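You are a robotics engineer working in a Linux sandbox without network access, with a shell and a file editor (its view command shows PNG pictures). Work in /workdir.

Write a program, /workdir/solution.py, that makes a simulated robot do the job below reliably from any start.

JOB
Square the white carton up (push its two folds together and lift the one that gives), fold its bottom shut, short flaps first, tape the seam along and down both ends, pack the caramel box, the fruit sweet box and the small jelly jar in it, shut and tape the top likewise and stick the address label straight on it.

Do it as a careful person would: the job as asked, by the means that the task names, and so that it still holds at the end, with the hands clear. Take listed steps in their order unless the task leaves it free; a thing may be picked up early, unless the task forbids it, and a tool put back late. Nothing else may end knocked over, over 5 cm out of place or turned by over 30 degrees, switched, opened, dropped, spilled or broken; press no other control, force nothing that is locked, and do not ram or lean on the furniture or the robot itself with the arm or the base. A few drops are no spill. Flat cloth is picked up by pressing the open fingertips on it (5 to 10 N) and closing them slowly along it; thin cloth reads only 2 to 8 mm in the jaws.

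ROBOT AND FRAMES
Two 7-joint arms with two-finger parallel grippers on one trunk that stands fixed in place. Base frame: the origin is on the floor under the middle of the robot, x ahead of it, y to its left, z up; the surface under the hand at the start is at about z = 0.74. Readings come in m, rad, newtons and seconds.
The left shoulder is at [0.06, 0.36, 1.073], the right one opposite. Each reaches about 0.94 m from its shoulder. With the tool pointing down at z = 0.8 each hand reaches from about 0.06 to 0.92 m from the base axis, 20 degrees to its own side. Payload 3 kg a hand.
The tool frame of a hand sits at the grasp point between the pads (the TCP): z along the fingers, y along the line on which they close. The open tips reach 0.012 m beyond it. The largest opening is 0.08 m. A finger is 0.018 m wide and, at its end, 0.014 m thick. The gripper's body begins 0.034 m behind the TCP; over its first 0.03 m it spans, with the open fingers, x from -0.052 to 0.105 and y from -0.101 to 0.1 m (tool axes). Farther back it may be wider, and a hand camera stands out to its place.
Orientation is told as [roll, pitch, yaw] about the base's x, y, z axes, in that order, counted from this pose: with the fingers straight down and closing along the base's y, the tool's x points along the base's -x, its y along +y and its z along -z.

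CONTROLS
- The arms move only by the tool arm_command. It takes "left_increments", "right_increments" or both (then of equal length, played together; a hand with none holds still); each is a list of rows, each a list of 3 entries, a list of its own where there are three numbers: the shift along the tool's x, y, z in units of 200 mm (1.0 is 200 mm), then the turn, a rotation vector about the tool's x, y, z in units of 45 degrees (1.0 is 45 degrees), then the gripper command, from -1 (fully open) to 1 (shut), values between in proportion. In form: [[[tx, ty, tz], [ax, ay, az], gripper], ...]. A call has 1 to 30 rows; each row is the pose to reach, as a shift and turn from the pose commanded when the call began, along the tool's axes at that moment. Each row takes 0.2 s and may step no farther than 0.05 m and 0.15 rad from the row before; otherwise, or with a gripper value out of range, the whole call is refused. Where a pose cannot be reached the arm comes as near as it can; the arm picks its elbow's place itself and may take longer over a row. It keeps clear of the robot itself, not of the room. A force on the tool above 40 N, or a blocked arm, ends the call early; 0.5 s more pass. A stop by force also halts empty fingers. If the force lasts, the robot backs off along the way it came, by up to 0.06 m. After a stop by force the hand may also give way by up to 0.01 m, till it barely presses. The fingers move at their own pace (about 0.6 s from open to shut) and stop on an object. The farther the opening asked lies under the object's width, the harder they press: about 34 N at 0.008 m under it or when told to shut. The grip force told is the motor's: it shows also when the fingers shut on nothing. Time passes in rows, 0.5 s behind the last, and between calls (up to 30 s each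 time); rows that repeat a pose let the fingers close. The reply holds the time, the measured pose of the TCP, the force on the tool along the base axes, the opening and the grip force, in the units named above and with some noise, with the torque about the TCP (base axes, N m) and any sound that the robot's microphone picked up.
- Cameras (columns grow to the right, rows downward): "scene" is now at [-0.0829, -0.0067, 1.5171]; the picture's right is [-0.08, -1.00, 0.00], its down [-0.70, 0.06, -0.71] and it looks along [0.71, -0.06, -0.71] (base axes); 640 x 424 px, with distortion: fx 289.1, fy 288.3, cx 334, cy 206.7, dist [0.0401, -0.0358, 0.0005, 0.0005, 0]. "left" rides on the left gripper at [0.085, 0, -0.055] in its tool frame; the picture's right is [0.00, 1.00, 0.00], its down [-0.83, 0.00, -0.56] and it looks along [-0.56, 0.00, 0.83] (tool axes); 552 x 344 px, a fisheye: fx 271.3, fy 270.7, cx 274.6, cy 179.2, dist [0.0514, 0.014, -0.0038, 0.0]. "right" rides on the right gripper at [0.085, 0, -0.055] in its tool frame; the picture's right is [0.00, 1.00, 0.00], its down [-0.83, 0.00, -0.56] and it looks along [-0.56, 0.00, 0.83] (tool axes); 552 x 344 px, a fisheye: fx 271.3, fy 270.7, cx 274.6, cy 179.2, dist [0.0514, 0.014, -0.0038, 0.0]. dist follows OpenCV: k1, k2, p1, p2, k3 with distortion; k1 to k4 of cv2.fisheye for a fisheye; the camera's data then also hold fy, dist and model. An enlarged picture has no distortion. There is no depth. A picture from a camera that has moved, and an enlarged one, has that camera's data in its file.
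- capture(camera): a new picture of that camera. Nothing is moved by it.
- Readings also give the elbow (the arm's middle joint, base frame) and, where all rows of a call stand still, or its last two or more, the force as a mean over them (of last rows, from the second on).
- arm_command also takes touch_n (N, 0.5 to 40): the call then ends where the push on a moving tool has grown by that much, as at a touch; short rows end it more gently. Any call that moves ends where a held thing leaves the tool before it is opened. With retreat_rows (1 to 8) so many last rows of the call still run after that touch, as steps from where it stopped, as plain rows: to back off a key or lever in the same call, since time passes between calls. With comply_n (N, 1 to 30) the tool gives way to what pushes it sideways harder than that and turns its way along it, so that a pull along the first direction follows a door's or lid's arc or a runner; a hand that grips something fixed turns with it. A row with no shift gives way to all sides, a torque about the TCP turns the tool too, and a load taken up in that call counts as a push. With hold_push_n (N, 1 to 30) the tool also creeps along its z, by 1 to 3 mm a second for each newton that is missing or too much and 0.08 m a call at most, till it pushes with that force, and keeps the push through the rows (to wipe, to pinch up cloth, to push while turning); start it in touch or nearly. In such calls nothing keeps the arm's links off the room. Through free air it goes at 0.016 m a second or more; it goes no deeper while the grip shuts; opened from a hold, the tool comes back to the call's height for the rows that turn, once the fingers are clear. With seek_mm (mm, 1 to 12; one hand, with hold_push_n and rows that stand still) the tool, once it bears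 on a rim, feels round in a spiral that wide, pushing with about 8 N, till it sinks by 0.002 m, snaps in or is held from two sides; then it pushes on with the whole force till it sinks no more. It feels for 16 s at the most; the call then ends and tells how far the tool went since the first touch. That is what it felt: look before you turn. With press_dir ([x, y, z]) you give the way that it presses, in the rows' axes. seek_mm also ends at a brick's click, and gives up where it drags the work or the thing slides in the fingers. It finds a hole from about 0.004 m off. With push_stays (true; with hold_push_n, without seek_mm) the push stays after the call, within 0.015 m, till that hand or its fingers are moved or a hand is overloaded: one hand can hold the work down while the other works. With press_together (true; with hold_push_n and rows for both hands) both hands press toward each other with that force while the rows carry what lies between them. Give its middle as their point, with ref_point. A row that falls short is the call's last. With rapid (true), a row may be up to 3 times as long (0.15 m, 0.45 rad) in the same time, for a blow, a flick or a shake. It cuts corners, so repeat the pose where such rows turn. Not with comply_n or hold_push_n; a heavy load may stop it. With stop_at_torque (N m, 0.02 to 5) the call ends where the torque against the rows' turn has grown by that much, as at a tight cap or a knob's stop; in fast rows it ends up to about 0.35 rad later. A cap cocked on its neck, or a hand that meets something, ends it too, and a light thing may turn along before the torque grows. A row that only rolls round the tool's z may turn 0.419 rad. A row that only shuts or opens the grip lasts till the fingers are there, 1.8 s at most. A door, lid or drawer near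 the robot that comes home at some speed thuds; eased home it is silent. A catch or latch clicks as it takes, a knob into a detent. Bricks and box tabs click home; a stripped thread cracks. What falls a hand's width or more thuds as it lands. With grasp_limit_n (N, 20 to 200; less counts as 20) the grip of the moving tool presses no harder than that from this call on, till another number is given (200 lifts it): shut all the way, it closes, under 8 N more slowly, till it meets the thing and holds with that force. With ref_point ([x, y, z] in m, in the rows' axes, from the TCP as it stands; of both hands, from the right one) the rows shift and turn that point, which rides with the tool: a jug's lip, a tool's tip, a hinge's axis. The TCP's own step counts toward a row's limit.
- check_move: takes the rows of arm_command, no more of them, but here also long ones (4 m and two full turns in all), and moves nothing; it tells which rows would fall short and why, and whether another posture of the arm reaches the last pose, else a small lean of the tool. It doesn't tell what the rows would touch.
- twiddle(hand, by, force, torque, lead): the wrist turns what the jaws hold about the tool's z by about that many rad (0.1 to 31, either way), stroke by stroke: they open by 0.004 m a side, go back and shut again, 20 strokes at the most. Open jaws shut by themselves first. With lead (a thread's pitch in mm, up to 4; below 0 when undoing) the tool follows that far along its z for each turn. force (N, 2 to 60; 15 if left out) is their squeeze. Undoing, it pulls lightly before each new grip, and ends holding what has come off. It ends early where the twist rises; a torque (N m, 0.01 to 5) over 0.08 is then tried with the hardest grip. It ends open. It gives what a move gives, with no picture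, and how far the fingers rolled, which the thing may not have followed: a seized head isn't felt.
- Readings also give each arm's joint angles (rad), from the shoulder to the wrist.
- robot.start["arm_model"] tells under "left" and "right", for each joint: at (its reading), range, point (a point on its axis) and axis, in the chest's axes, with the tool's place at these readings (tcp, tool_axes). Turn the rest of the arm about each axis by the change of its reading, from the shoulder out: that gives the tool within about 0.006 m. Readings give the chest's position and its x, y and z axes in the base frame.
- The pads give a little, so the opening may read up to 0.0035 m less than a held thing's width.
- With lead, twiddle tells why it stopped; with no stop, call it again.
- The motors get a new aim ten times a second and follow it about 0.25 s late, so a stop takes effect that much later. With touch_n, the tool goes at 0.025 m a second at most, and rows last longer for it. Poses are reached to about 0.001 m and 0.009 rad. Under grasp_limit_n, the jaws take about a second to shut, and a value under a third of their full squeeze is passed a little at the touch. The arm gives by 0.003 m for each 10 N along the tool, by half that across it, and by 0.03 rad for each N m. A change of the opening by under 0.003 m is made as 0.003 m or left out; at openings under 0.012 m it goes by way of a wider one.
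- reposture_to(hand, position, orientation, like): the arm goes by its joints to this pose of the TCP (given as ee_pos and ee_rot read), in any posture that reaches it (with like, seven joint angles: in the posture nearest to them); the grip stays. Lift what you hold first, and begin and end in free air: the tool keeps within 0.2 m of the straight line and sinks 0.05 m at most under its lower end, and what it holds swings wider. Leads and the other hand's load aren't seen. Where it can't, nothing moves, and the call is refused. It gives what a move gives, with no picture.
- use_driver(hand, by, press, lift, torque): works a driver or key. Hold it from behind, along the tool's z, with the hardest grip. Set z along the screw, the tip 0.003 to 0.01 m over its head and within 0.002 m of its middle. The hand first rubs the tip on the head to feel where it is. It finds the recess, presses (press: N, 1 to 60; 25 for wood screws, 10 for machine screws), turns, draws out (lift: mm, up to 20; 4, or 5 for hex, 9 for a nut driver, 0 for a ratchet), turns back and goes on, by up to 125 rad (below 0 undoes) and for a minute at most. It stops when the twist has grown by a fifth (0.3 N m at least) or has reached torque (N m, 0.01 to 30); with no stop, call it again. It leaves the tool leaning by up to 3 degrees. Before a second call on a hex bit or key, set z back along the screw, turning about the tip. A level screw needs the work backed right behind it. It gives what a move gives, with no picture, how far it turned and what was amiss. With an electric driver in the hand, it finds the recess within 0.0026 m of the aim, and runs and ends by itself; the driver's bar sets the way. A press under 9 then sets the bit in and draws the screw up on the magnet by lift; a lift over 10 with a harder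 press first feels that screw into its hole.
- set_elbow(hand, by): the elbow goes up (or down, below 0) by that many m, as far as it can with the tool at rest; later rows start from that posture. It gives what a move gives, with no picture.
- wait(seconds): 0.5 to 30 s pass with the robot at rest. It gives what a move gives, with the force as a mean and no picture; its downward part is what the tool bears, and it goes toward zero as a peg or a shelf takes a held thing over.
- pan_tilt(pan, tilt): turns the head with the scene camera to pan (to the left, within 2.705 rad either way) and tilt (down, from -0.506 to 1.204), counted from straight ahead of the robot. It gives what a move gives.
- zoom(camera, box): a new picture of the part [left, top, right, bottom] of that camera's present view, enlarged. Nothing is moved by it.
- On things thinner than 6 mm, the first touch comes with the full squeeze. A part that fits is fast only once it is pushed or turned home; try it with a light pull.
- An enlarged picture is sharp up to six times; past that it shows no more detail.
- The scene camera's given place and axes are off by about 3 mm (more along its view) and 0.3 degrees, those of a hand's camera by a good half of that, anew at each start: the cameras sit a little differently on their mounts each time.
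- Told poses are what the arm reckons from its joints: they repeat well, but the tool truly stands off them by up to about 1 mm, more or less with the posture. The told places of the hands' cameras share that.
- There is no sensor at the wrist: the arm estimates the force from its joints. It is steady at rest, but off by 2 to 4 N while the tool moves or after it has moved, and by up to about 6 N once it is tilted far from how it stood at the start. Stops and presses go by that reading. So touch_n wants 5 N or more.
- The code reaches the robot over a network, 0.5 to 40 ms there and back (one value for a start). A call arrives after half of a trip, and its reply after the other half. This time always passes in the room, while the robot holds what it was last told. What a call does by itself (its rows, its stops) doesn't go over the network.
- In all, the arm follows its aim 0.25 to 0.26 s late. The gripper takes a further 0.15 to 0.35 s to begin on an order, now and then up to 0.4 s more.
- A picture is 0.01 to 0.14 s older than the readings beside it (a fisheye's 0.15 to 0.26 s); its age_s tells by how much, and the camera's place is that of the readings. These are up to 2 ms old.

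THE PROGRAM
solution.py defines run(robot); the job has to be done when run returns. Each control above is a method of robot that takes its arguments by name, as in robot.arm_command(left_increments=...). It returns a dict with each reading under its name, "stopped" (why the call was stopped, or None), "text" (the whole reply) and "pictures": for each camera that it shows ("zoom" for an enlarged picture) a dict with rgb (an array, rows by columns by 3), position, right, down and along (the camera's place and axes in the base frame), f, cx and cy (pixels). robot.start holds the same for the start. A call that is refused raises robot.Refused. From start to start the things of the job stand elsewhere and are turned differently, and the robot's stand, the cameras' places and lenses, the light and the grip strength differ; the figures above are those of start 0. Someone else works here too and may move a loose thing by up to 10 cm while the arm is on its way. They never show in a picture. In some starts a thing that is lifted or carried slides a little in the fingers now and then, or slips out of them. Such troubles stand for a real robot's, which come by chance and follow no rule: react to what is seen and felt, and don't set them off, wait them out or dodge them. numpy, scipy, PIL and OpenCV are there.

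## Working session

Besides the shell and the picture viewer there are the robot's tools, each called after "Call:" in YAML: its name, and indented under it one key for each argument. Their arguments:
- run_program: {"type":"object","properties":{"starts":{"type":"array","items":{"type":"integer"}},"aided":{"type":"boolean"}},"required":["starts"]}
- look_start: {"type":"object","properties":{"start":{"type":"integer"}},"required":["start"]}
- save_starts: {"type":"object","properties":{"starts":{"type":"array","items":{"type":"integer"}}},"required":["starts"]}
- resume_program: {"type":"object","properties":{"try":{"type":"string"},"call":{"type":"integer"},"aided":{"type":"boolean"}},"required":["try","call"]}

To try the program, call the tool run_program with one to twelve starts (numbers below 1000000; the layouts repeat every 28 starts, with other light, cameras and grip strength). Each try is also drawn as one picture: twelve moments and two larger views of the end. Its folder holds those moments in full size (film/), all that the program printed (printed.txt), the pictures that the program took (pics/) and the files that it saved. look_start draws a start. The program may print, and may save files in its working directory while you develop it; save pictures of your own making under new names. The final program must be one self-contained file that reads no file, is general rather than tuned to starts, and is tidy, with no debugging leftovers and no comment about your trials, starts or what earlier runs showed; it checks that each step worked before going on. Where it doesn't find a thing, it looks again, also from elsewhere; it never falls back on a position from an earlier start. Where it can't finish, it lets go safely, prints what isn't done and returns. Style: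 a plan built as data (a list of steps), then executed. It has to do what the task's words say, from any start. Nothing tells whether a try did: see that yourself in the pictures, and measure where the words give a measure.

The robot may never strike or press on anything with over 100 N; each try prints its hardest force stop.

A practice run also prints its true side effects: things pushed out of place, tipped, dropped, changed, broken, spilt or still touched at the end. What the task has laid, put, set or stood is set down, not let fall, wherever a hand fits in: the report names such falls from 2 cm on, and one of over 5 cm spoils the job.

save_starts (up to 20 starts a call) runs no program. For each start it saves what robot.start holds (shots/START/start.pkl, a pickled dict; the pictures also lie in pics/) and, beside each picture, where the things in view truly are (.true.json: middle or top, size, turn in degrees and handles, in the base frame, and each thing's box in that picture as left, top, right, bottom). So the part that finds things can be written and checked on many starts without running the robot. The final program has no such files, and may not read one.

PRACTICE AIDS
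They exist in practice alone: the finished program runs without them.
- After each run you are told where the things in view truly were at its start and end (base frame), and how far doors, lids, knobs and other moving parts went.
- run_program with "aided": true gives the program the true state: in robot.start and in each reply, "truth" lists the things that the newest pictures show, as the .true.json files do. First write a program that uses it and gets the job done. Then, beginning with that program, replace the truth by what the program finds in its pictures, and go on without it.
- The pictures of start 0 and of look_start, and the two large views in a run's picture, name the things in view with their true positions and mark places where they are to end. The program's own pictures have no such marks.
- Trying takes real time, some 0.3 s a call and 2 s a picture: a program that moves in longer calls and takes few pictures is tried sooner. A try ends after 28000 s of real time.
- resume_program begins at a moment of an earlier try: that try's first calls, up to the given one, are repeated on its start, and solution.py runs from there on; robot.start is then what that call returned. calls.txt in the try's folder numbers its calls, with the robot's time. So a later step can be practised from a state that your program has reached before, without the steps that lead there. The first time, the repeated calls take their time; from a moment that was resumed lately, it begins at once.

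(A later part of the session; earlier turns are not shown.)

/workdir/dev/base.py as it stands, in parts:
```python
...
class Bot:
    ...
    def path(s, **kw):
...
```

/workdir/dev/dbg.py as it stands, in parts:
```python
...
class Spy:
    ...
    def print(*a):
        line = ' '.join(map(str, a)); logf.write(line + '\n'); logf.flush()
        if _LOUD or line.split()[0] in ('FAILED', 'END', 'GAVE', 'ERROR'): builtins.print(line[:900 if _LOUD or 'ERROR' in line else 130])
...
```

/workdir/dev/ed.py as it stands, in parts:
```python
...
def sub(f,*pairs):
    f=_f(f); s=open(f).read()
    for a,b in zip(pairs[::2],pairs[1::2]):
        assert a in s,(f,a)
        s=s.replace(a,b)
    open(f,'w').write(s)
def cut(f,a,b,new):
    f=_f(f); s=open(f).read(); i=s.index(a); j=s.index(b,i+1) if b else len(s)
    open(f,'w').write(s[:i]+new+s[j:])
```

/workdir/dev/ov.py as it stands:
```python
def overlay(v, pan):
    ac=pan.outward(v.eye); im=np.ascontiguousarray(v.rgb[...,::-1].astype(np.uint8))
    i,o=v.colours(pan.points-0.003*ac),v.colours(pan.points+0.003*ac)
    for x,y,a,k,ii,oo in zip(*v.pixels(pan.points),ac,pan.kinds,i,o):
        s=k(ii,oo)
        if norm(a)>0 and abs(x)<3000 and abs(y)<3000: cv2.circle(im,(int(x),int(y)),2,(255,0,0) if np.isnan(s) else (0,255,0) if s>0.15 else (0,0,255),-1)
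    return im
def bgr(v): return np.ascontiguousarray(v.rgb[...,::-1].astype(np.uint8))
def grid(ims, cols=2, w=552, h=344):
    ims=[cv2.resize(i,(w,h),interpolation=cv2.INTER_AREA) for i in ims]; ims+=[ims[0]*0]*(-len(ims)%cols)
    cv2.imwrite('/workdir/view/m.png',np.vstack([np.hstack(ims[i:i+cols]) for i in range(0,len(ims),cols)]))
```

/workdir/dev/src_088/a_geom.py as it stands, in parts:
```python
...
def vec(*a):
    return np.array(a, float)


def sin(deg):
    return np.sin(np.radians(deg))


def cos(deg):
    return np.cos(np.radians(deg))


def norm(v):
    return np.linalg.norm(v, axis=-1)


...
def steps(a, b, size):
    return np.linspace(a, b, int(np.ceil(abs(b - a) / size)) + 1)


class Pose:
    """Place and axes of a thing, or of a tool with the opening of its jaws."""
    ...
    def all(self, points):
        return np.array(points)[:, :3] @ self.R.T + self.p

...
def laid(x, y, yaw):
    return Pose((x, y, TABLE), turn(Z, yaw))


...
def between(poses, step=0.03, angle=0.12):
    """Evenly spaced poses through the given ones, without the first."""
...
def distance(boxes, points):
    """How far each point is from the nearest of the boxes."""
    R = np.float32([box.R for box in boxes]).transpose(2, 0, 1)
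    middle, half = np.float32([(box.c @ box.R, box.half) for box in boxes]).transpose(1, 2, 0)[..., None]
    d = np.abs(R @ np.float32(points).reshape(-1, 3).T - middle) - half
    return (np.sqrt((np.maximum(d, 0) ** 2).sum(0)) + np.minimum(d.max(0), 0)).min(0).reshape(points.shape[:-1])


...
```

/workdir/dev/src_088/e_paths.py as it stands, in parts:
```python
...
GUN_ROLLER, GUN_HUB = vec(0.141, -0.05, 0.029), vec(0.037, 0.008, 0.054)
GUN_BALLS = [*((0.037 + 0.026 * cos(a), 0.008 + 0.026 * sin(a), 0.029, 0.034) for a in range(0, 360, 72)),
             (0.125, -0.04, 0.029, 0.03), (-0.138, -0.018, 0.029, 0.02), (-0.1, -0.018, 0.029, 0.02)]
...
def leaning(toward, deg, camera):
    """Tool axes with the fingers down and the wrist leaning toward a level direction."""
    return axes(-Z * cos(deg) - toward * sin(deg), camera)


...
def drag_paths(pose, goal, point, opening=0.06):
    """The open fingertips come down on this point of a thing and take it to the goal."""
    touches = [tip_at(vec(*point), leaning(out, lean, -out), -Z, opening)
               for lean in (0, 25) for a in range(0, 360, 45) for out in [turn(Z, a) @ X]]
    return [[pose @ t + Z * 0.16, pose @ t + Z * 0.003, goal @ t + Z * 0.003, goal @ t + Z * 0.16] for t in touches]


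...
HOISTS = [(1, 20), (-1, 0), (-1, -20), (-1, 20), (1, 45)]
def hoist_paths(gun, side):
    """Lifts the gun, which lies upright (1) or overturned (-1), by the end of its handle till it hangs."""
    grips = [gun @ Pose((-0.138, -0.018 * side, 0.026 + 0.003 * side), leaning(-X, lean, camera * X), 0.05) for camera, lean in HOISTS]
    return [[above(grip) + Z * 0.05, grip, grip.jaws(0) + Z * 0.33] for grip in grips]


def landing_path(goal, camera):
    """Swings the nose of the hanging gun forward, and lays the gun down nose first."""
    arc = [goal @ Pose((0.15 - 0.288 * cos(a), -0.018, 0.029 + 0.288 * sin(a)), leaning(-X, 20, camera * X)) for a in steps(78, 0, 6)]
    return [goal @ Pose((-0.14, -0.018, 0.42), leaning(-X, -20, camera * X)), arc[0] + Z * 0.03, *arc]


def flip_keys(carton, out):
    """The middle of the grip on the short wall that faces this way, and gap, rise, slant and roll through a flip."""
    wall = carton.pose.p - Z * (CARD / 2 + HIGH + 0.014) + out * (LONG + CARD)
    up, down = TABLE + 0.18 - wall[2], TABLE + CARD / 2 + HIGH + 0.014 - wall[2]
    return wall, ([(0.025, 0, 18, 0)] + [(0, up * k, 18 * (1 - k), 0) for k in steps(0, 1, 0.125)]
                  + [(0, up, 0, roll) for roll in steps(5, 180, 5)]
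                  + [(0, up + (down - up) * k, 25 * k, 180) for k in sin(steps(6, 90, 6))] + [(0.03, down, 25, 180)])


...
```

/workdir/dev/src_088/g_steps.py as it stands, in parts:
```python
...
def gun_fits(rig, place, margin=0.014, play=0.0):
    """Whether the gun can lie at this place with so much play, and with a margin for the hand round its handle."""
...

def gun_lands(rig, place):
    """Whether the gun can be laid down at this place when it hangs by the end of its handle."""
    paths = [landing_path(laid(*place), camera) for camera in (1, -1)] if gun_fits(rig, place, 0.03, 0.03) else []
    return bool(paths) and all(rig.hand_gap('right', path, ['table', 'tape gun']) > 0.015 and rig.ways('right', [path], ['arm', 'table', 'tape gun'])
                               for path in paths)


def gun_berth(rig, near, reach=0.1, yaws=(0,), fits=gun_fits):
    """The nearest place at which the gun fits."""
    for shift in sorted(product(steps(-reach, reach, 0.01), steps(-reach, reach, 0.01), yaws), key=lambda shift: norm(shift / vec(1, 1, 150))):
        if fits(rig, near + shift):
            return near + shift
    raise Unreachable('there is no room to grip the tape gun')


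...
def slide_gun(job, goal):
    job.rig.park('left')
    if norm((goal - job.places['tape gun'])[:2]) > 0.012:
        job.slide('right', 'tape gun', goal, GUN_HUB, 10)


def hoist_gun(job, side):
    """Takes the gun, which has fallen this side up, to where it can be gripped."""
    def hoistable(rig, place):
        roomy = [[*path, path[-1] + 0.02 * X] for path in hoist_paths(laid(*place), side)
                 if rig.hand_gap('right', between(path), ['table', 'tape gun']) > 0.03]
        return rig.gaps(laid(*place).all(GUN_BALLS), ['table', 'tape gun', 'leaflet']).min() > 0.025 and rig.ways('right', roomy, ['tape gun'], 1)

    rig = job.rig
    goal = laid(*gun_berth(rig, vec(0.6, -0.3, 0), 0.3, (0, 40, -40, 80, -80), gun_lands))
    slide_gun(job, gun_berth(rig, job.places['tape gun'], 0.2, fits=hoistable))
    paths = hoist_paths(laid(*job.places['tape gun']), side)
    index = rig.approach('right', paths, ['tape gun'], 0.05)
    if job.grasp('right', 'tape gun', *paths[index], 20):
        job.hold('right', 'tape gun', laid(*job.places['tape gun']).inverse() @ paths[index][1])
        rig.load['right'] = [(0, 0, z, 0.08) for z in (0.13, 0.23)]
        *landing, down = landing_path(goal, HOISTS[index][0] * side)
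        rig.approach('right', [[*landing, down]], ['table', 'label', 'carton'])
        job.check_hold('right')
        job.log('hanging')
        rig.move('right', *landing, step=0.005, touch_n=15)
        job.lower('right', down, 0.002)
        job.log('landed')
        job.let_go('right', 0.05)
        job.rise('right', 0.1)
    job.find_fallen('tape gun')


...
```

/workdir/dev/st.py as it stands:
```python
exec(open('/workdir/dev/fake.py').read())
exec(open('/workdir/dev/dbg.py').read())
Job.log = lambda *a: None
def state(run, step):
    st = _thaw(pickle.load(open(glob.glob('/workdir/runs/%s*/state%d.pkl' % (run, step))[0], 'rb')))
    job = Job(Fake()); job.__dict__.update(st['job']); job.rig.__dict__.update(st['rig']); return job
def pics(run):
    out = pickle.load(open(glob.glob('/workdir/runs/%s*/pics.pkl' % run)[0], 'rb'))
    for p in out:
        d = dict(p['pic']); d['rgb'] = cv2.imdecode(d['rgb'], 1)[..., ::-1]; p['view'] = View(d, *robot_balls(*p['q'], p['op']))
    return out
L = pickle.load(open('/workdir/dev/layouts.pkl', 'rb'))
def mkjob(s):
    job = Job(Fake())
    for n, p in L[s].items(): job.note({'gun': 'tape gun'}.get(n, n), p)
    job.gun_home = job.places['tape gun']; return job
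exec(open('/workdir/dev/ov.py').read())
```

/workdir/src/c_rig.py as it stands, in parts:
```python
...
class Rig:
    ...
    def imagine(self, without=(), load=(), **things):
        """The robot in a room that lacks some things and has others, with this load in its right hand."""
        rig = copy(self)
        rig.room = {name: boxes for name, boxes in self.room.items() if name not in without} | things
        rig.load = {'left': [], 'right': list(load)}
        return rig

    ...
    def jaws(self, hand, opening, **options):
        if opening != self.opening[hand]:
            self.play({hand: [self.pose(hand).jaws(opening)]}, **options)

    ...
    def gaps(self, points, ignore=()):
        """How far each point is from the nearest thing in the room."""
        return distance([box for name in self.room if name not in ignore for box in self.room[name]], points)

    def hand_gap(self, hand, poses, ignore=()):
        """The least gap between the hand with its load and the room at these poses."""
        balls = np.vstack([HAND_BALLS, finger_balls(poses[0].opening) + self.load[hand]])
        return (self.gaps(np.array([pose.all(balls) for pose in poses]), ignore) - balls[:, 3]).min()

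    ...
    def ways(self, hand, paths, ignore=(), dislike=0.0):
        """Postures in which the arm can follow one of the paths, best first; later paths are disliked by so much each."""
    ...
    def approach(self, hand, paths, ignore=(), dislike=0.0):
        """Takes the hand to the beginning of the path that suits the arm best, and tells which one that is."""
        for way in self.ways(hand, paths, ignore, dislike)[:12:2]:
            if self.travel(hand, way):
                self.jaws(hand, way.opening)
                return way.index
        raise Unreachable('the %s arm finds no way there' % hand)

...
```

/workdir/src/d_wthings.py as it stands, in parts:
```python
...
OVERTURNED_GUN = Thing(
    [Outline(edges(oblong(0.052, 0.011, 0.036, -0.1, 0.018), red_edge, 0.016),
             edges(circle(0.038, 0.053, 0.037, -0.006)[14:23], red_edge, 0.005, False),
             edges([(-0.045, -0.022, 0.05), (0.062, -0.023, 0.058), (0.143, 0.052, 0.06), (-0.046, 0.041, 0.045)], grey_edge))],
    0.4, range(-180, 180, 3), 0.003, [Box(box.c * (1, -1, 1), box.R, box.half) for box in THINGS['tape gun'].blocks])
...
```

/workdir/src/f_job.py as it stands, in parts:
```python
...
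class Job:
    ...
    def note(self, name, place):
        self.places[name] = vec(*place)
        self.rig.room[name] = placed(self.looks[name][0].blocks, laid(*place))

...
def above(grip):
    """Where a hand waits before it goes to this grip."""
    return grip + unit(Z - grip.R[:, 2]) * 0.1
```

```bash
cd /workdir && export OMP_NUM_THREADS=1 && python3 - <<'P'
exec(open('/workdir/dev/ed.py').read())
cut('g_steps','def hoist_gun(job, side):','    paths = hoist_paths(laid(*job.places[','''def hoisting_place(rig, lying, side):
    """The nearest place to which the gun, which lies this side up, can be slid so that it can be lifted by the end of its handle."""
    def gap(place):
        balls = laid(*place).all(GUN_BALLS * vec(1, side, 1, 1))
        return min(rig.gaps(balls, ['table', 'tape gun', 'leaflet']).min(), -distance(rig.room['table'], balls - Z * 0.2).max())

    def hoistable(rig, place):
        if gap(place) < 0.025 or min(map(gap, np.linspace(lying, place, 8))) < min(0.025, gap(lying) - 0.005):
            return False
        roomy = [[*path, path[-1] + 0.02 * X] for path in hoist_paths(laid(*place), side)
                 if rig.hand_gap('right', between(path), ['table', 'tape gun']) > 0.03]
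        return rig.ways('right', roomy, ['tape gun'], 1)

    return gun_berth(rig, lying, 0.3, (0, 30, -30, 60, -60, 90, -90), hoistable)


def hoist_gun(job, side):
    """Takes the gun, which has fallen this side up, to where it can be gripped."""
    rig = job.rig
    goal = laid(*gun_berth(rig, vec(0.6, -0.3, 0), 0.3, (0, 40, -40, 80, -80), gun_lands))
    slide_gun(job, hoisting_place(rig, job.places['tape gun'], side))
''')
P
grep -n "def hoist_gun" -A12 src/g_steps.py | head -30; cat dev/ed.py; cat dev/fake.py | head -40; ls -d runs/08[6-9]*/state21.pkl runs/07[89]*/state21.pkl | sed 's/.*start//; s/\/.*//' | awk '{print $1%28}' | sort -n | uniq | tr '\n' ' '
```

```text
442:def hoist_gun(job, side):
443-    """Takes the gun, which has fallen this side up, to where it can be gripped."""
444-    rig = job.rig
445-    goal = laid(*gun_berth(rig, vec(0.6, -0.3, 0), 0.3, (0, 40, -40, 80, -80), gun_lands))
446-    slide_gun(job, hoisting_place(rig, job.places['tape gun'], side))
447-    paths = hoist_paths(laid(*job.places['tape gun']), side)
448-    index = rig.approach('right', paths, ['tape gun'], 0.05)
449-    if job.grasp('right', 'tape gun', *paths[index], 20):
450-        job.hold('right', 'tape gun', laid(*job.places['tape gun']).inverse() @ paths[index][1])
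451-        rig.load['right'] = [(0, 0, z, 0.08) for z in (0.13, 0.23)]
452-        *landing, down = landing_path(goal, HOISTS[index][0] * side)
453-        rig.approach('right', [[*landing, down]], ['table', 'label', 'carton'])
454-        job.check_hold('right')
def _f(f): return '/workdir/' + (f if '/' in f else 'src/%s.py' % f)
def sub(f,*pairs):
    f=_f(f); s=open(f).read()
    for a,b in zip(pairs[::2],pairs[1::2]):
        assert a in s,(f,a)
        s=s.replace(a,b)
    open(f,'w').write(s)
def cut(f,a,b,new):
    f=_f(f); s=open(f).read(); i=s.index(a); j=s.index(b,i+1) if b else len(s)
    open(f,'w').write(s[:i]+new+s[j:])
exec(open('/workdir/dev/offl.py').read())
np.set_printoptions(suppress=True, linewidth=200)
class Fake:
    def wait(s, **k): return {'left_joint angles': [-0.5, -0.3, 0, 2.4, 0, 1, 0], 'right_joint angles': [-0.5, -0.3, 0, 2.4, 0, 1, 0], 'left_grip_width': 0.08, 'right_grip_width': 0.08}
def best(rig, h, path, ign=('carton', 'arm')):
    f = rig.postures(h, path, ign)
    return (np.minimum(f[0][1] - Q_LOW, Q_HIGH - f[0][1]).min(), f[0][1]) if f else (-1, None)
from PIL import Image, ImageDraw
def draw(rig, qs, name='view/m.png', views=((-90, 90), (180, 10), (-60, 25)), S=420):
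    """qs: list of {hand: q}; one row of views each."""
    W = 440; im = Image.new('RGB', (W * len(views), W * len(qs)), 'white')
    for r, q in enumerate(qs):
        for k, (az, el) in enumerate(views):
            sub = Image.new('RGB', (W, W), 'white'); d = ImageDraw.Draw(sub)
            if el == 90: right, up, to = -Y, X, Z
            else: to = vec(cos(az) * cos(el), sin(az) * cos(el), sin(el)); right = unit(np.cross(Z, to)); up = np.cross(to, right)
            P = lambda p: (W / 2 + S * 0.8 * (p - vec(0.45, 0, 1.05)) @ right, W / 2 - S * 0.8 * (p - vec(0.45, 0, 1.05)) @ up)
            for b in [b for n in rig.room for b in rig.room[n] if b.half.max() < 0.9]:
                for i in range(8):
                    s = np.array([(i >> j & 1) * 2 - 1 for j in range(3)])
                    for j in range(3):
                        if s[j] < 0: t = s.copy(); t[j] = 1; d.line([P(b.at(*(s * b.half))), P(b.at(*(t * b.half)))], fill='black')
            B = []
            for h in q:
                m, rad = rig.balls(h, q[h][None]); n = len(rad) - len(rig.load[h])
                B += [(m[0, i] @ to, m[0, i], rad[i], (255, 160, 0) if i >= n else (120, 160, 255) if h == 'left' else (255, 150, 150)) for i in range(len(rad))]
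            for _, m, rad, col in sorted(B, key=lambda b: b[0]):
                x, y = P(m); rad *= S * 0.8; d.ellipse([x - rad, y - rad, x + rad, y + rad], fill=col, outline='gray')
            im.paste(sub, (k * W, r * W))
    im.save('/workdir/' + name)
0 1 2 3 4 5 6 7 8 9 10 11 12 13 14 15 16 17 18 19 20 21 22 23 24 25 26 27 
```

```bash
cd /workdir && export OMP_NUM_THREADS=1 && cat >> dev/st.py <<'E'
def by_layout(step):
    d = {}
    for f in sorted(glob.glob('/workdir/runs/*/state%d.pkl' % step)):
        r = f.split('/')[-2]
        if r >= '078': d[int(r.split('start')[1]) % 28] = r
    return dict(sorted(d.items()))
E
cat > /tmp/a.py <<'E'
exec(open('/workdir/dev/st.py').read())
import time, sys
rng = np.random.default_rng(1)
for lay, r in list(by_layout(21).items())[int(sys.argv[1])::2]:
    job = state(r, 21); rig = job.rig
    rig.reading['left_joint angles'] = [-1.0, -0.3, 0, 2.4, 0, 1, 0]
    t=time.time()
    try: g = gun_berth(rig, vec(0.6, -0.3, 0), 0.3, (0, 40, -40, 80, -80), gun_lands).round(2)
    except Failed: g = None
    print(lay, r, 'park', job.layout.parking.round(2), 'land', g, '%.0fs' % (time.time()-t), flush=True)
E
(python3 /tmp/a.py 0 > /tmp/o0 & python3 /tmp/a.py 1 > /tmp/o1; wait); sort -n /tmp/o0 /tmp/o1
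```

```text
0 088_start56 park [ 0.68 -0.3   4.23] land [ 0.66 -0.3   0.  ] 0s
1 087_start57 park [ 0.92 -0.27 13.67] land None 15s
2 087_start58 park [ 0.87 -0.27  6.51] land [ 0.71 -0.45  0.  ] 1s
3 087_start59 park [ 0.85 -0.29  8.93] land [ 0.75 -0.45 40.  ] 11s
4 087_start60 park [ 0.95 -0.39  1.12] land None 9s
5 087_start61 park [ 0.95 -0.26 10.18] land None 4s
6 088_start62 park [ 0.71 -0.35 -0.43] land [ 0.64 -0.3   0.  ] 0s
7 088_start63 park [ 0.8  -0.19  9.88] land [ 0.74 -0.19  0.  ] 1s
8 087_start64 park [ 0.68 -0.23  0.14] land [ 0.63 -0.21  0.  ] 0s
9 088_start65 park [ 0.57 -0.43 -9.71] land [ 0.6 -0.3  0. ] 0s
10 088_start66 park [ 0.75 -0.24 -6.12] land [ 0.65 -0.21  0.  ] 0s
11 088_start67 park [ 0.81 -0.31  1.3 ] land [ 0.78 -0.41 40.  ] 28s
12 088_start68 park [ 0.91 -0.24 11.96] land None 6s
13 088_start69 park [ 0.73 -0.22  0.59] land [ 0.69 -0.21  0.  ] 0s
14 088_start70 park [ 0.63 -0.26 -5.02] land [ 0.6  -0.24  0.  ] 0s
15 089_start71 park [ 0.73 -0.43 -9.04] land [ 0.68 -0.31  0.  ] 0s
16 089_start72 park [  0.67  -0.46 -21.75] land [ 0.6 -0.3  0. ] 0s
17 089_start73 park [  0.75  -0.46 -10.81] land [ 0.66 -0.32  0.  ] 0s
18 089_start74 park [  0.76  -0.23 -10.56] land [ 0.73 -0.2   0.  ] 1s
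19 089_start75 park [ 0.75 -0.21  6.68] land [ 0.73 -0.19  0.  ] 1s
20 089_start76 park [ 0.77 -0.44  1.12] land [ 0.6 -0.3  0. ] 0s
21 089_start77 park [ 0.91 -0.26  8.48] land [ 0.79 -0.38 40.  ] 3s
22 089_start78 park [ 0.66 -0.28 -6.9 ] land [ 0.62 -0.25  0.  ] 0s
23 089_start79 park [ 0.8  -0.16  2.85] land [ 0.72 -0.17  0.  ] 1s
24 089_start80 park [  0.65  -0.44 -12.42] land [ 0.61 -0.3   0.  ] 0s
25 089_start81 park [ 0.76 -0.19 -2.49] land [ 0.7  -0.19  0.  ] 0s
26 089_start82 park [ 0.95 -0.36  7.53] land None 6s
27 088_start55 park [  0.75  -0.25 -11.61] land [ 0.73 -0.22  0.  ] 1s
```

```bash
cd /workdir && export OMP_NUM_THREADS=1 && python3 - <<'P'
exec(open('/workdir/dev/ed.py').read())
cut('e_paths','def landing_path(goal, camera):','def flip_keys','''def landing_paths(goal, camera):
    """Swings the nose of the hanging gun forward, and lays the gun down nose first; a hand that leans more reaches farther."""
    def path(lean):
        arc = [goal @ Pose((0.15 - 0.288 * cos(a), -0.018, 0.029 + 0.288 * sin(a)), leaning(-X, 20 + (lean - 20) * a / 78, camera * X))
               for a in steps(78, 0, 6)]
        return [goal @ Pose((-0.14, -0.018, 0.42), leaning(-X, lean - 40, camera * X)), arc[0] + Z * 0.03, *arc]

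    return [path(lean) for lean in (20, 40, 60)]


''')
cut('g_steps','def gun_lands(rig, place):','def gun_berth','''def gun_landings(rig, place, camera):
    return [path for path in landing_paths(laid(*place), camera) if rig.imagine().hand_gap('right', path, ['table', 'tape gun']) > 0.015]


def gun_lands(rig, place):
    """Whether the gun can be laid down at this place when it hangs by the end of its handle."""
    return gun_fits(rig, place, 0.03, 0.03) and all(
        rig.ways('right', gun_landings(rig, place, camera), ['arm', 'table', 'tape gun'], 1) for camera in (1, -1))


''')
sub('g_steps',"goal = laid(*gun_berth(rig, vec(0.6, -0.3, 0), 0.3, (0, 40, -40, 80, -80), gun_lands))","goal = gun_berth(rig, vec(0.65, -0.3, 0), 0.32, (0, 40, -40, 80), gun_lands)",
"""        *landing, down = landing_path(goal, HOISTS[index][0] * side)
        rig.approach('right', [[*landing, down]], ['table', 'label', 'carton'])
""","""        paths = gun_landings(rig, goal, HOISTS[index][0] * side)
        *landing, down = paths[rig.approach('right', paths, ['table', 'label', 'carton'], 0.5)]
""","""    for shift in sorted(product(steps(-reach, reach, 0.01), steps(-reach, reach, 0.01), yaws), key=lambda shift: norm(shift / vec(1, 1, 150))):""",
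"""    shifts = steps(-reach, reach, 0.01 if fits is gun_fits else 0.02)
    for shift in sorted(product(shifts, shifts, yaws), key=lambda shift: norm(shift / vec(1, 1, 150))):""")
P
sed -i 's/vec(0.6, -0.3, 0), 0.3, (0, 40, -40, 80, -80)/vec(0.65, -0.3, 0), 0.32, (0, 40, -40, 80)/' /tmp/a.py
(python3 /tmp/a.py 0 > /tmp/o0 & python3 /tmp/a.py 1 > /tmp/o1; wait); sort -n /tmp/o0 /tmp/o1 | cut -d' ' -f1,3-
```

```text
0 park [ 0.68 -0.3   4.23] land [ 0.67 -0.3   0.  ] 0s
1 park [ 0.92 -0.27 13.67] land [ 0.81 -0.44 40.  ] 3s
2 park [ 0.87 -0.27  6.51] land [ 0.71 -0.46  0.  ] 0s
3 park [ 0.85 -0.29  8.93] land [ 0.89 -0.2   0.  ] 2s
4 park [ 0.95 -0.39  1.12] land None 4s
5 park [ 0.95 -0.26 10.18] land None 2s
6 park [ 0.71 -0.35 -0.43] land [ 0.65 -0.3   0.  ] 0s
7 park [ 0.8  -0.19  9.88] land [ 0.75 -0.18  0.  ] 0s
8 park [ 0.68 -0.23  0.14] land [ 0.69 -0.22  0.  ] 0s
9 park [ 0.57 -0.43 -9.71] land [ 0.61 -0.3   0.  ] 0s
10 park [ 0.75 -0.24 -6.12] land [ 0.65 -0.2   0.  ] 0s
11 park [ 0.81 -0.31  1.3 ] land [ 0.85 -0.22  0.  ] 2s
12 park [ 0.91 -0.24 11.96] land [ 0.83 -0.34 40.  ] 1s
13 park [ 0.73 -0.22  0.59] land [ 0.69 -0.2   0.  ] 0s
14 park [ 0.63 -0.26 -5.02] land [ 0.65 -0.24  0.  ] 0s
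15 park [ 0.73 -0.43 -9.04] land [ 0.69 -0.3   0.  ] 0s
16 park [  0.67  -0.46 -21.75] land [ 0.65 -0.3   0.  ] 0s
17 park [  0.75  -0.46 -10.81] land [ 0.67 -0.3   0.  ] 0s
18 park [  0.76  -0.23 -10.56] land [ 0.73 -0.2   0.  ] 0s
19 park [ 0.75 -0.21  6.68] land [ 0.73 -0.18  0.  ] 0s
20 park [ 0.77 -0.44  1.12] land [ 0.65 -0.3   0.  ] 0s
21 park [ 0.91 -0.26  8.48] land [ 0.79 -0.38 40.  ] 2s
22 park [ 0.66 -0.28 -6.9 ] land [ 0.65 -0.26  0.  ] 0s
23 park [ 0.8  -0.16  2.85] land [ 0.83 -0.14  0.  ] 1s
24 park [  0.65  -0.44 -12.42] land [ 0.65 -0.3   0.  ] 0s
25 park [ 0.76 -0.19 -2.49] land [ 0.71 -0.18  0.  ] 0s
26 park [ 0.95 -0.36  7.53] land [ 0.87 -0.46 40.  ] 1s
27 park [  0.75  -0.25 -11.61] land [ 0.73 -0.22  0.  ] 0s
```

```bash
cd /workdir && export OMP_NUM_THREADS=1 && cat > /tmp/b.py <<'E'
exec(open('/workdir/dev/st.py').read())
for r in ('087_start60', '087_start61'):
  job = state(r, 21); rig = job.rig
  print(r, job.places['label'], job.places['table'], job.carton.place)
  for x in steps(1.0, 0.75, 0.05):
    row = ''
    for yaw in (0, 25, 50, 80):
        for y in steps(0.0, -0.6, 0.04):
            place = vec(x, y, yaw)
            if not gun_fits(rig, place): row += ' .'; continue
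            f = gun_fits(rig, place, 0.03, 0.03)
            ok = [bool(rig.ways('right', gun_landings(rig, place, c), ['arm', 'table', 'tape gun'], 1)) for c in (1, -1)]
            row += (' ' if f else '?') + '0+-B'[ok[0] + 2 * ok[1]]
        row += ' |'
    print('%.2f' % x, row)
E
python3 /tmp/b.py
```

```text
087_start60 [ 0.7314 -0.3347  5.3343] [0.9457 0.141  2.7234] [  0.6786   0.1072 -55.6278]
1.00  . . . . . . . . . . . . . . . . | . . . . . . . . . . . . . . . . | . . . . . . . . . . . . . . . . | . . . . . . . . . . . . . . . . |
0.95  . . . . . . . . . .?0?0 . . . . | . . . . . . . . . . . . . . . . | . . . . . . . . . . . . . . . . | . . . . . . . . . . . . . . . . |
0.90  . . 0 0 . . . . . . . . . . . . | .?0 0 0?0 . . . . . . . . . . . | . . . . . . . . . . . . . . . . | . . . . . . . . . . . . . . . . |
0.85  . . .?0 . . . . . . . . . . . . | . .?0 . . . . . . . . . . . . . | .?0 0?0 . . . . . . . . . . . . | . . . . . . . . . . . . . . . . |
0.80  . . . . . . . . . . . . . . . . | . . . . . . . . . . . . . . . . | . .?0 . . . . . . . . . . . . . | . .?0 . . . . . . . . . . . . . |
0.75  . . . . . . . . . . . . . . . . | . . . . . . . . . . . . . . . . | . . . . . . . . . . . . . . . . | . . . . . . . . . . . . . . . . |
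087_start61 [ 0.7391 -0.2215 14.501 ] [ 0.8847  0.2693 13.8015] [  0.6559   0.1157 -53.9569]
1.00  . . . . . . . . . . . . . . . . | . . . . . . . . . . . . . . . . | . . . . . . . . . . . . . . . . | . . . . . . . . . . . . . . . . |
0.95  . . . . . . .?0?0 . . . . . . . | . . . . . . . . . . . . . . . . | . . . . . . . . . . . . . . . . | . . . . . . . . . . . . . . . . |
0.90  . . . . . . . . . . . . . . . . | .?0 . . . . . . . B . . . . . . | . . . . . . . . . . . . . . . . | . . . . . . . . . . . . . . . . |
0.85  . . . . . . . . . . . . . . . . | . . . . . . . . .?B . . . . . . |?0 . . . . . . . . . . . . . . . | . . . . . . . . . . . . . . . . |
0.80  . . . . . . . . . . . . . . . . | . . . . . . . . . . . . . . . . | . . . . . . . . . . . . . . . . | . . . . . . . . . . . . . . . . |
0.75  . . . . . . . . . . . . . . . . | . . . . . . . . . . . . . . . . | . . . . . . . . . . . . . . . . | . . . . . . . . . . . . . . . . |
```

```bash
cd /workdir && export OMP_NUM_THREADS=1 && sed -i 's/0.32, (0, 40, -40, 80), gun_lands/0.32, (0, 20, 40, -40, 80), gun_lands/' src/g_steps.py && cat > /tmp/a.py <<'E'
exec(open('/workdir/dev/st.py').read())
import time, sys
rng = np.random.default_rng(1)
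for lay, r in list(by_layout(21).items())[int(sys.argv[1])::2]:
    job = state(r, 21); rig = job.rig
    rig.reading['left_joint angles'] = [-1.0, -0.3, 0, 2.4, 0, 1, 0]
    job.looks['tape gun'] = [OVERTURNED_GUN]
    out = []; t=time.time()
    while len(out) < 4:
        p = job.layout.parking + rng.normal(0, 1, 3) * (0.08, 0.1, 90)
        if lay == 21 and not out: p = vec(0.985, -0.222, -105)
        balls = laid(*p).all(GUN_BALLS * vec(1, -1, 1, 1))
        if rig.gaps(balls, ['table', 'tape gun']).min() < 0.025 or distance(rig.room['table'], balls - Z * 0.2).max() > 0: continue
        job.note('tape gun', p)
        try: g = hoisting_place(rig, p, -1)
        except Failed: out.append('NOPLACE%s' % p.round(2)); continue
        d = g - p
        ok = norm(d[:2]) < 0.012 or bool(rig.ways('right', drag_paths(laid(*p), laid(*g), GUN_HUB), ['tape gun'], 1))
        out.append(('%.2f/%d' % (norm(d[:2]), d[2])) + ('' if ok else 'NODRAG%s' % p.round(2)))
    print(lay, *out, '%.0fs' % (time.time()-t), flush=True)
E
(timeout 550 python3 /tmp/a.py 0 > /tmp/o0 & timeout 550 python3 /tmp/a.py 1 > /tmp/o1; wait); sort -n /tmp/o0 /tmp/o1
```

```text
0 0.00/0 0.00/0 0.06/0 0.00/0 1s
1 0.04/0NODRAG[ 0.95 -0.19 43.41] 0.04/0NODRAG[ 0.94 -0.27 62.87] 0.08/0 0.02/0NODRAG[  0.97  -0.27 -12.65] 2s
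2 0.02/0NODRAG[  0.92  -0.26 -19.81] 0.08/0 0.02/30 0.06/0NODRAG[  1.04  -0.38 -27.48] 8s
3 0.03/0 0.02/0NODRAG[  1.02  -0.4  -25.06] 0.08/0NODRAG[ 1.01 -0.22 68.6 ] 0.02/0 4s
4 0.18/0NODRAG[ 1.12 -0.32 60.79] 0.18/0NODRAG[ 0.95 -0.48 -7.73] 0.10/0NODRAG[  0.96  -0.39 -44.45] 0.14/0NODRAG[ 1.   -0.3  29.99] 13s
5 0.00/30 0.13/60NODRAG[  0.96  -0.26 -35.39] 0.12/0NODRAG[ 1.   -0.17 39.06] NOPLACE[  0.89  -0.19 -34.95] 67s
6 0.02/0 0.04/0 0.03/0 0.00/0 1s
7 0.14/-30 0.06/30 0.04/0 0.10/0 17s
8 0.03/0 0.00/0 0.00/0 0.02/0 1s
9 0.02/0 0.02/0 0.02/0 0.00/0 1s
10 0.06/0 0.00/0 0.00/0 0.00/0 1s
11 0.06/0 0.00/0 0.00/0 0.10/0 4s
12 NOPLACE[   0.9    -0.24 -116.32] 0.10/0 0.08/-30 0.04/60NODRAG[  1.05  -0.26 -50.01] 68s
13 0.04/0 0.04/0 0.08/0 0.22/0 7s
14 0.08/0 0.00/0 0.00/0 0.00/0 1s
15 0.00/0 0.00/0 0.00/0 0.00/0 1s
16 0.00/0 0.00/0 0.00/0 0.04/0 1s
17 0.02/0 0.04/0 0.06/0 0.00/0 1s
18 0.07/0 0.06/0 0.00/0 0.02/0 1s
19 0.08/0 0.02/0 0.02/0 0.14/0 1s
20 0.00/0 0.00/0 0.00/0 0.00/0 1s
21 0.29/-60NODRAG[   0.98   -0.22 -105.  ] 0.03/60NODRAG[  0.95  -0.24 -75.42] 0.16/60NODRAG[  1.14  -0.17 -94.06] 0.15/90NODRAG[   0.84   -0.25 -131.44] 92s
22 0.04/0 0.00/0 0.03/0 0.00/0 1s
23 0.00/0 0.00/0 0.04/0 0.07/0 1s
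24 0.00/0 0.00/0 0.00/0 0.00/0 1s
25 0.02/0 0.06/0 0.03/30 0.02/0 5s
26 0.13/60NODRAG[   0.98   -0.34 -119.59] 0.08/0NODRAG[ 0.95 -0.38 25.76] 0.08/0 0.09/0NODRAG[ 0.97 -0.44 68.61] 25s
27 0.00/0 0.02/0 0.00/0 0.08/0 2s
```

```bash
cd /workdir && export OMP_NUM_THREADS=1 && sed -i 's/for lean in (0, 25) for a in range(0, 360, 45)/for lean in (0, 25, 45) for a in range(0, 360, 45)/' src/e_paths.py && sed -i 's/^    job = state(r, 21); rig = job.rig/    if lay not in (1,2,3,4,5,12,21,26): continue\n    job = state(r, 21); rig = job.rig/' /tmp/a.py
(timeout 550 python3 /tmp/a.py 0 > /tmp/o0 & timeout 550 python3 /tmp/a.py 1 > /tmp/o1; wait); sort -n /tmp/o0 /tmp/o1
```

```text
1 0.04/0NODRAG[ 0.95 -0.19 43.41] 0.04/0 0.08/0 0.02/0NODRAG[  0.97  -0.27 -12.65] 2s
2 0.04/0NODRAG[ 0.9  -0.18 36.25] 0.03/0 0.12/0NODRAG[  0.82  -0.28 -36.88] 0.02/0NODRAG[  0.92  -0.26 -19.81] 3s
3 0.03/0 0.02/0NODRAG[  1.02  -0.4  -25.06] 0.08/0NODRAG[ 1.01 -0.22 68.6 ] 0.02/0 4s
4 0.08/-30NODRAG[ 0.93 -0.26 91.72] 0.18/0NODRAG[ 1.12 -0.32 60.79] 0.18/0NODRAG[ 0.95 -0.48 -7.73] 0.10/0NODRAG[  0.96  -0.39 -44.45] 21s
5 0.00/30 0.13/60NODRAG[  0.96  -0.26 -35.39] 0.12/0NODRAG[ 1.   -0.17 39.06] NOPLACE[  0.89  -0.19 -34.95] 69s
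12 0.12/0NODRAG[ 0.95 -0.16 40.83] 0.28/30NODRAG[  0.84  -0.17 -33.17] 0.02/30 0.16/90NODRAG[  0.91  -0.22 -76.44] 63s
21 0.29/-60NODRAG[   0.98   -0.22 -105.  ] 0.06/0NODRAG[  0.91  -0.38 -19.77] 0.06/60NODRAG[  0.91  -0.23 -79.92] 0.18/0NODRAG[  0.82  -0.24 -33.53] 53s
26 0.08/90NODRAG[   0.96   -0.29 -140.86] 0.06/0NODRAG[  0.97  -0.24 -19.25] 0.19/90NODRAG[   1.02   -0.4  -125.84] 0.10/0NODRAG[ 0.94 -0.41 77.31] 62s
```

```bash
cd /workdir && export OMP_NUM_THREADS=1 && python3 - <<'P'
exec(open('/workdir/dev/ed.py').read())
sub('e_paths',"    return [[above(grip) + Z * 0.05, grip, grip.jaws(0) + Z * 0.33] for grip in grips]",
"    nearer = X * np.clip(grips[0].p[0] - 0.72, 0, 0.15)\n    return [[above(grip) + Z * 0.05, grip, grip.jaws(0) + Z * 0.33 - nearer] for grip in grips]")
sub('g_steps',"['table', 'tape gun']) > 0.03]\n        return rig.ways('right', roomy","['table', 'tape gun']) > 0.02]\n        return rig.ways('right', roomy")
P
(timeout 550 python3 /tmp/a.py 0 > /tmp/o0 & timeout 550 python3 /tmp/a.py 1 > /tmp/o1; wait); sort -n /tmp/o0 /tmp/o1
```

```text
1 0.03/0NODRAG[ 0.95 -0.19 43.41] 0.04/0 0.06/0 0.00/0 1s
2 0.04/0NODRAG[ 0.9  -0.18 36.25] 0.00/0 0.07/0 0.00/0 1s
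3 0.00/0 0.00/0 0.06/0NODRAG[ 1.01 -0.22 68.6 ] 0.02/0 2s
4 0.10/0 0.16/0NODRAG[ 1.12 -0.32 60.79] 0.08/0NODRAG[ 0.95 -0.48 -7.73] 0.10/0NODRAG[  0.96  -0.39 -44.45] 11s
5 0.12/0NODRAG[ 0.95 -0.35  1.34] 0.12/60NODRAG[  0.96  -0.26 -35.39] 0.12/0NODRAG[ 1.   -0.17 39.06] 0.18/60NODRAG[  0.89  -0.19 -34.95] 53s
12 0.06/0NODRAG[ 0.95 -0.16 40.83] 0.23/0NODRAG[  0.84  -0.17 -33.17] 0.10/0NODRAG[  0.9   -0.37 -16.29] 0.09/60NODRAG[  0.91  -0.22 -76.44] 25s
21 0.19/0NODRAG[   0.98   -0.22 -105.  ] 0.04/0 0.08/0 0.11/0 9s
26 0.04/90NODRAG[   0.96   -0.29 -140.86] 0.04/0NODRAG[  0.97  -0.24 -19.25] 0.16/60NODRAG[   1.02   -0.4  -125.84] 0.06/0 47s
```

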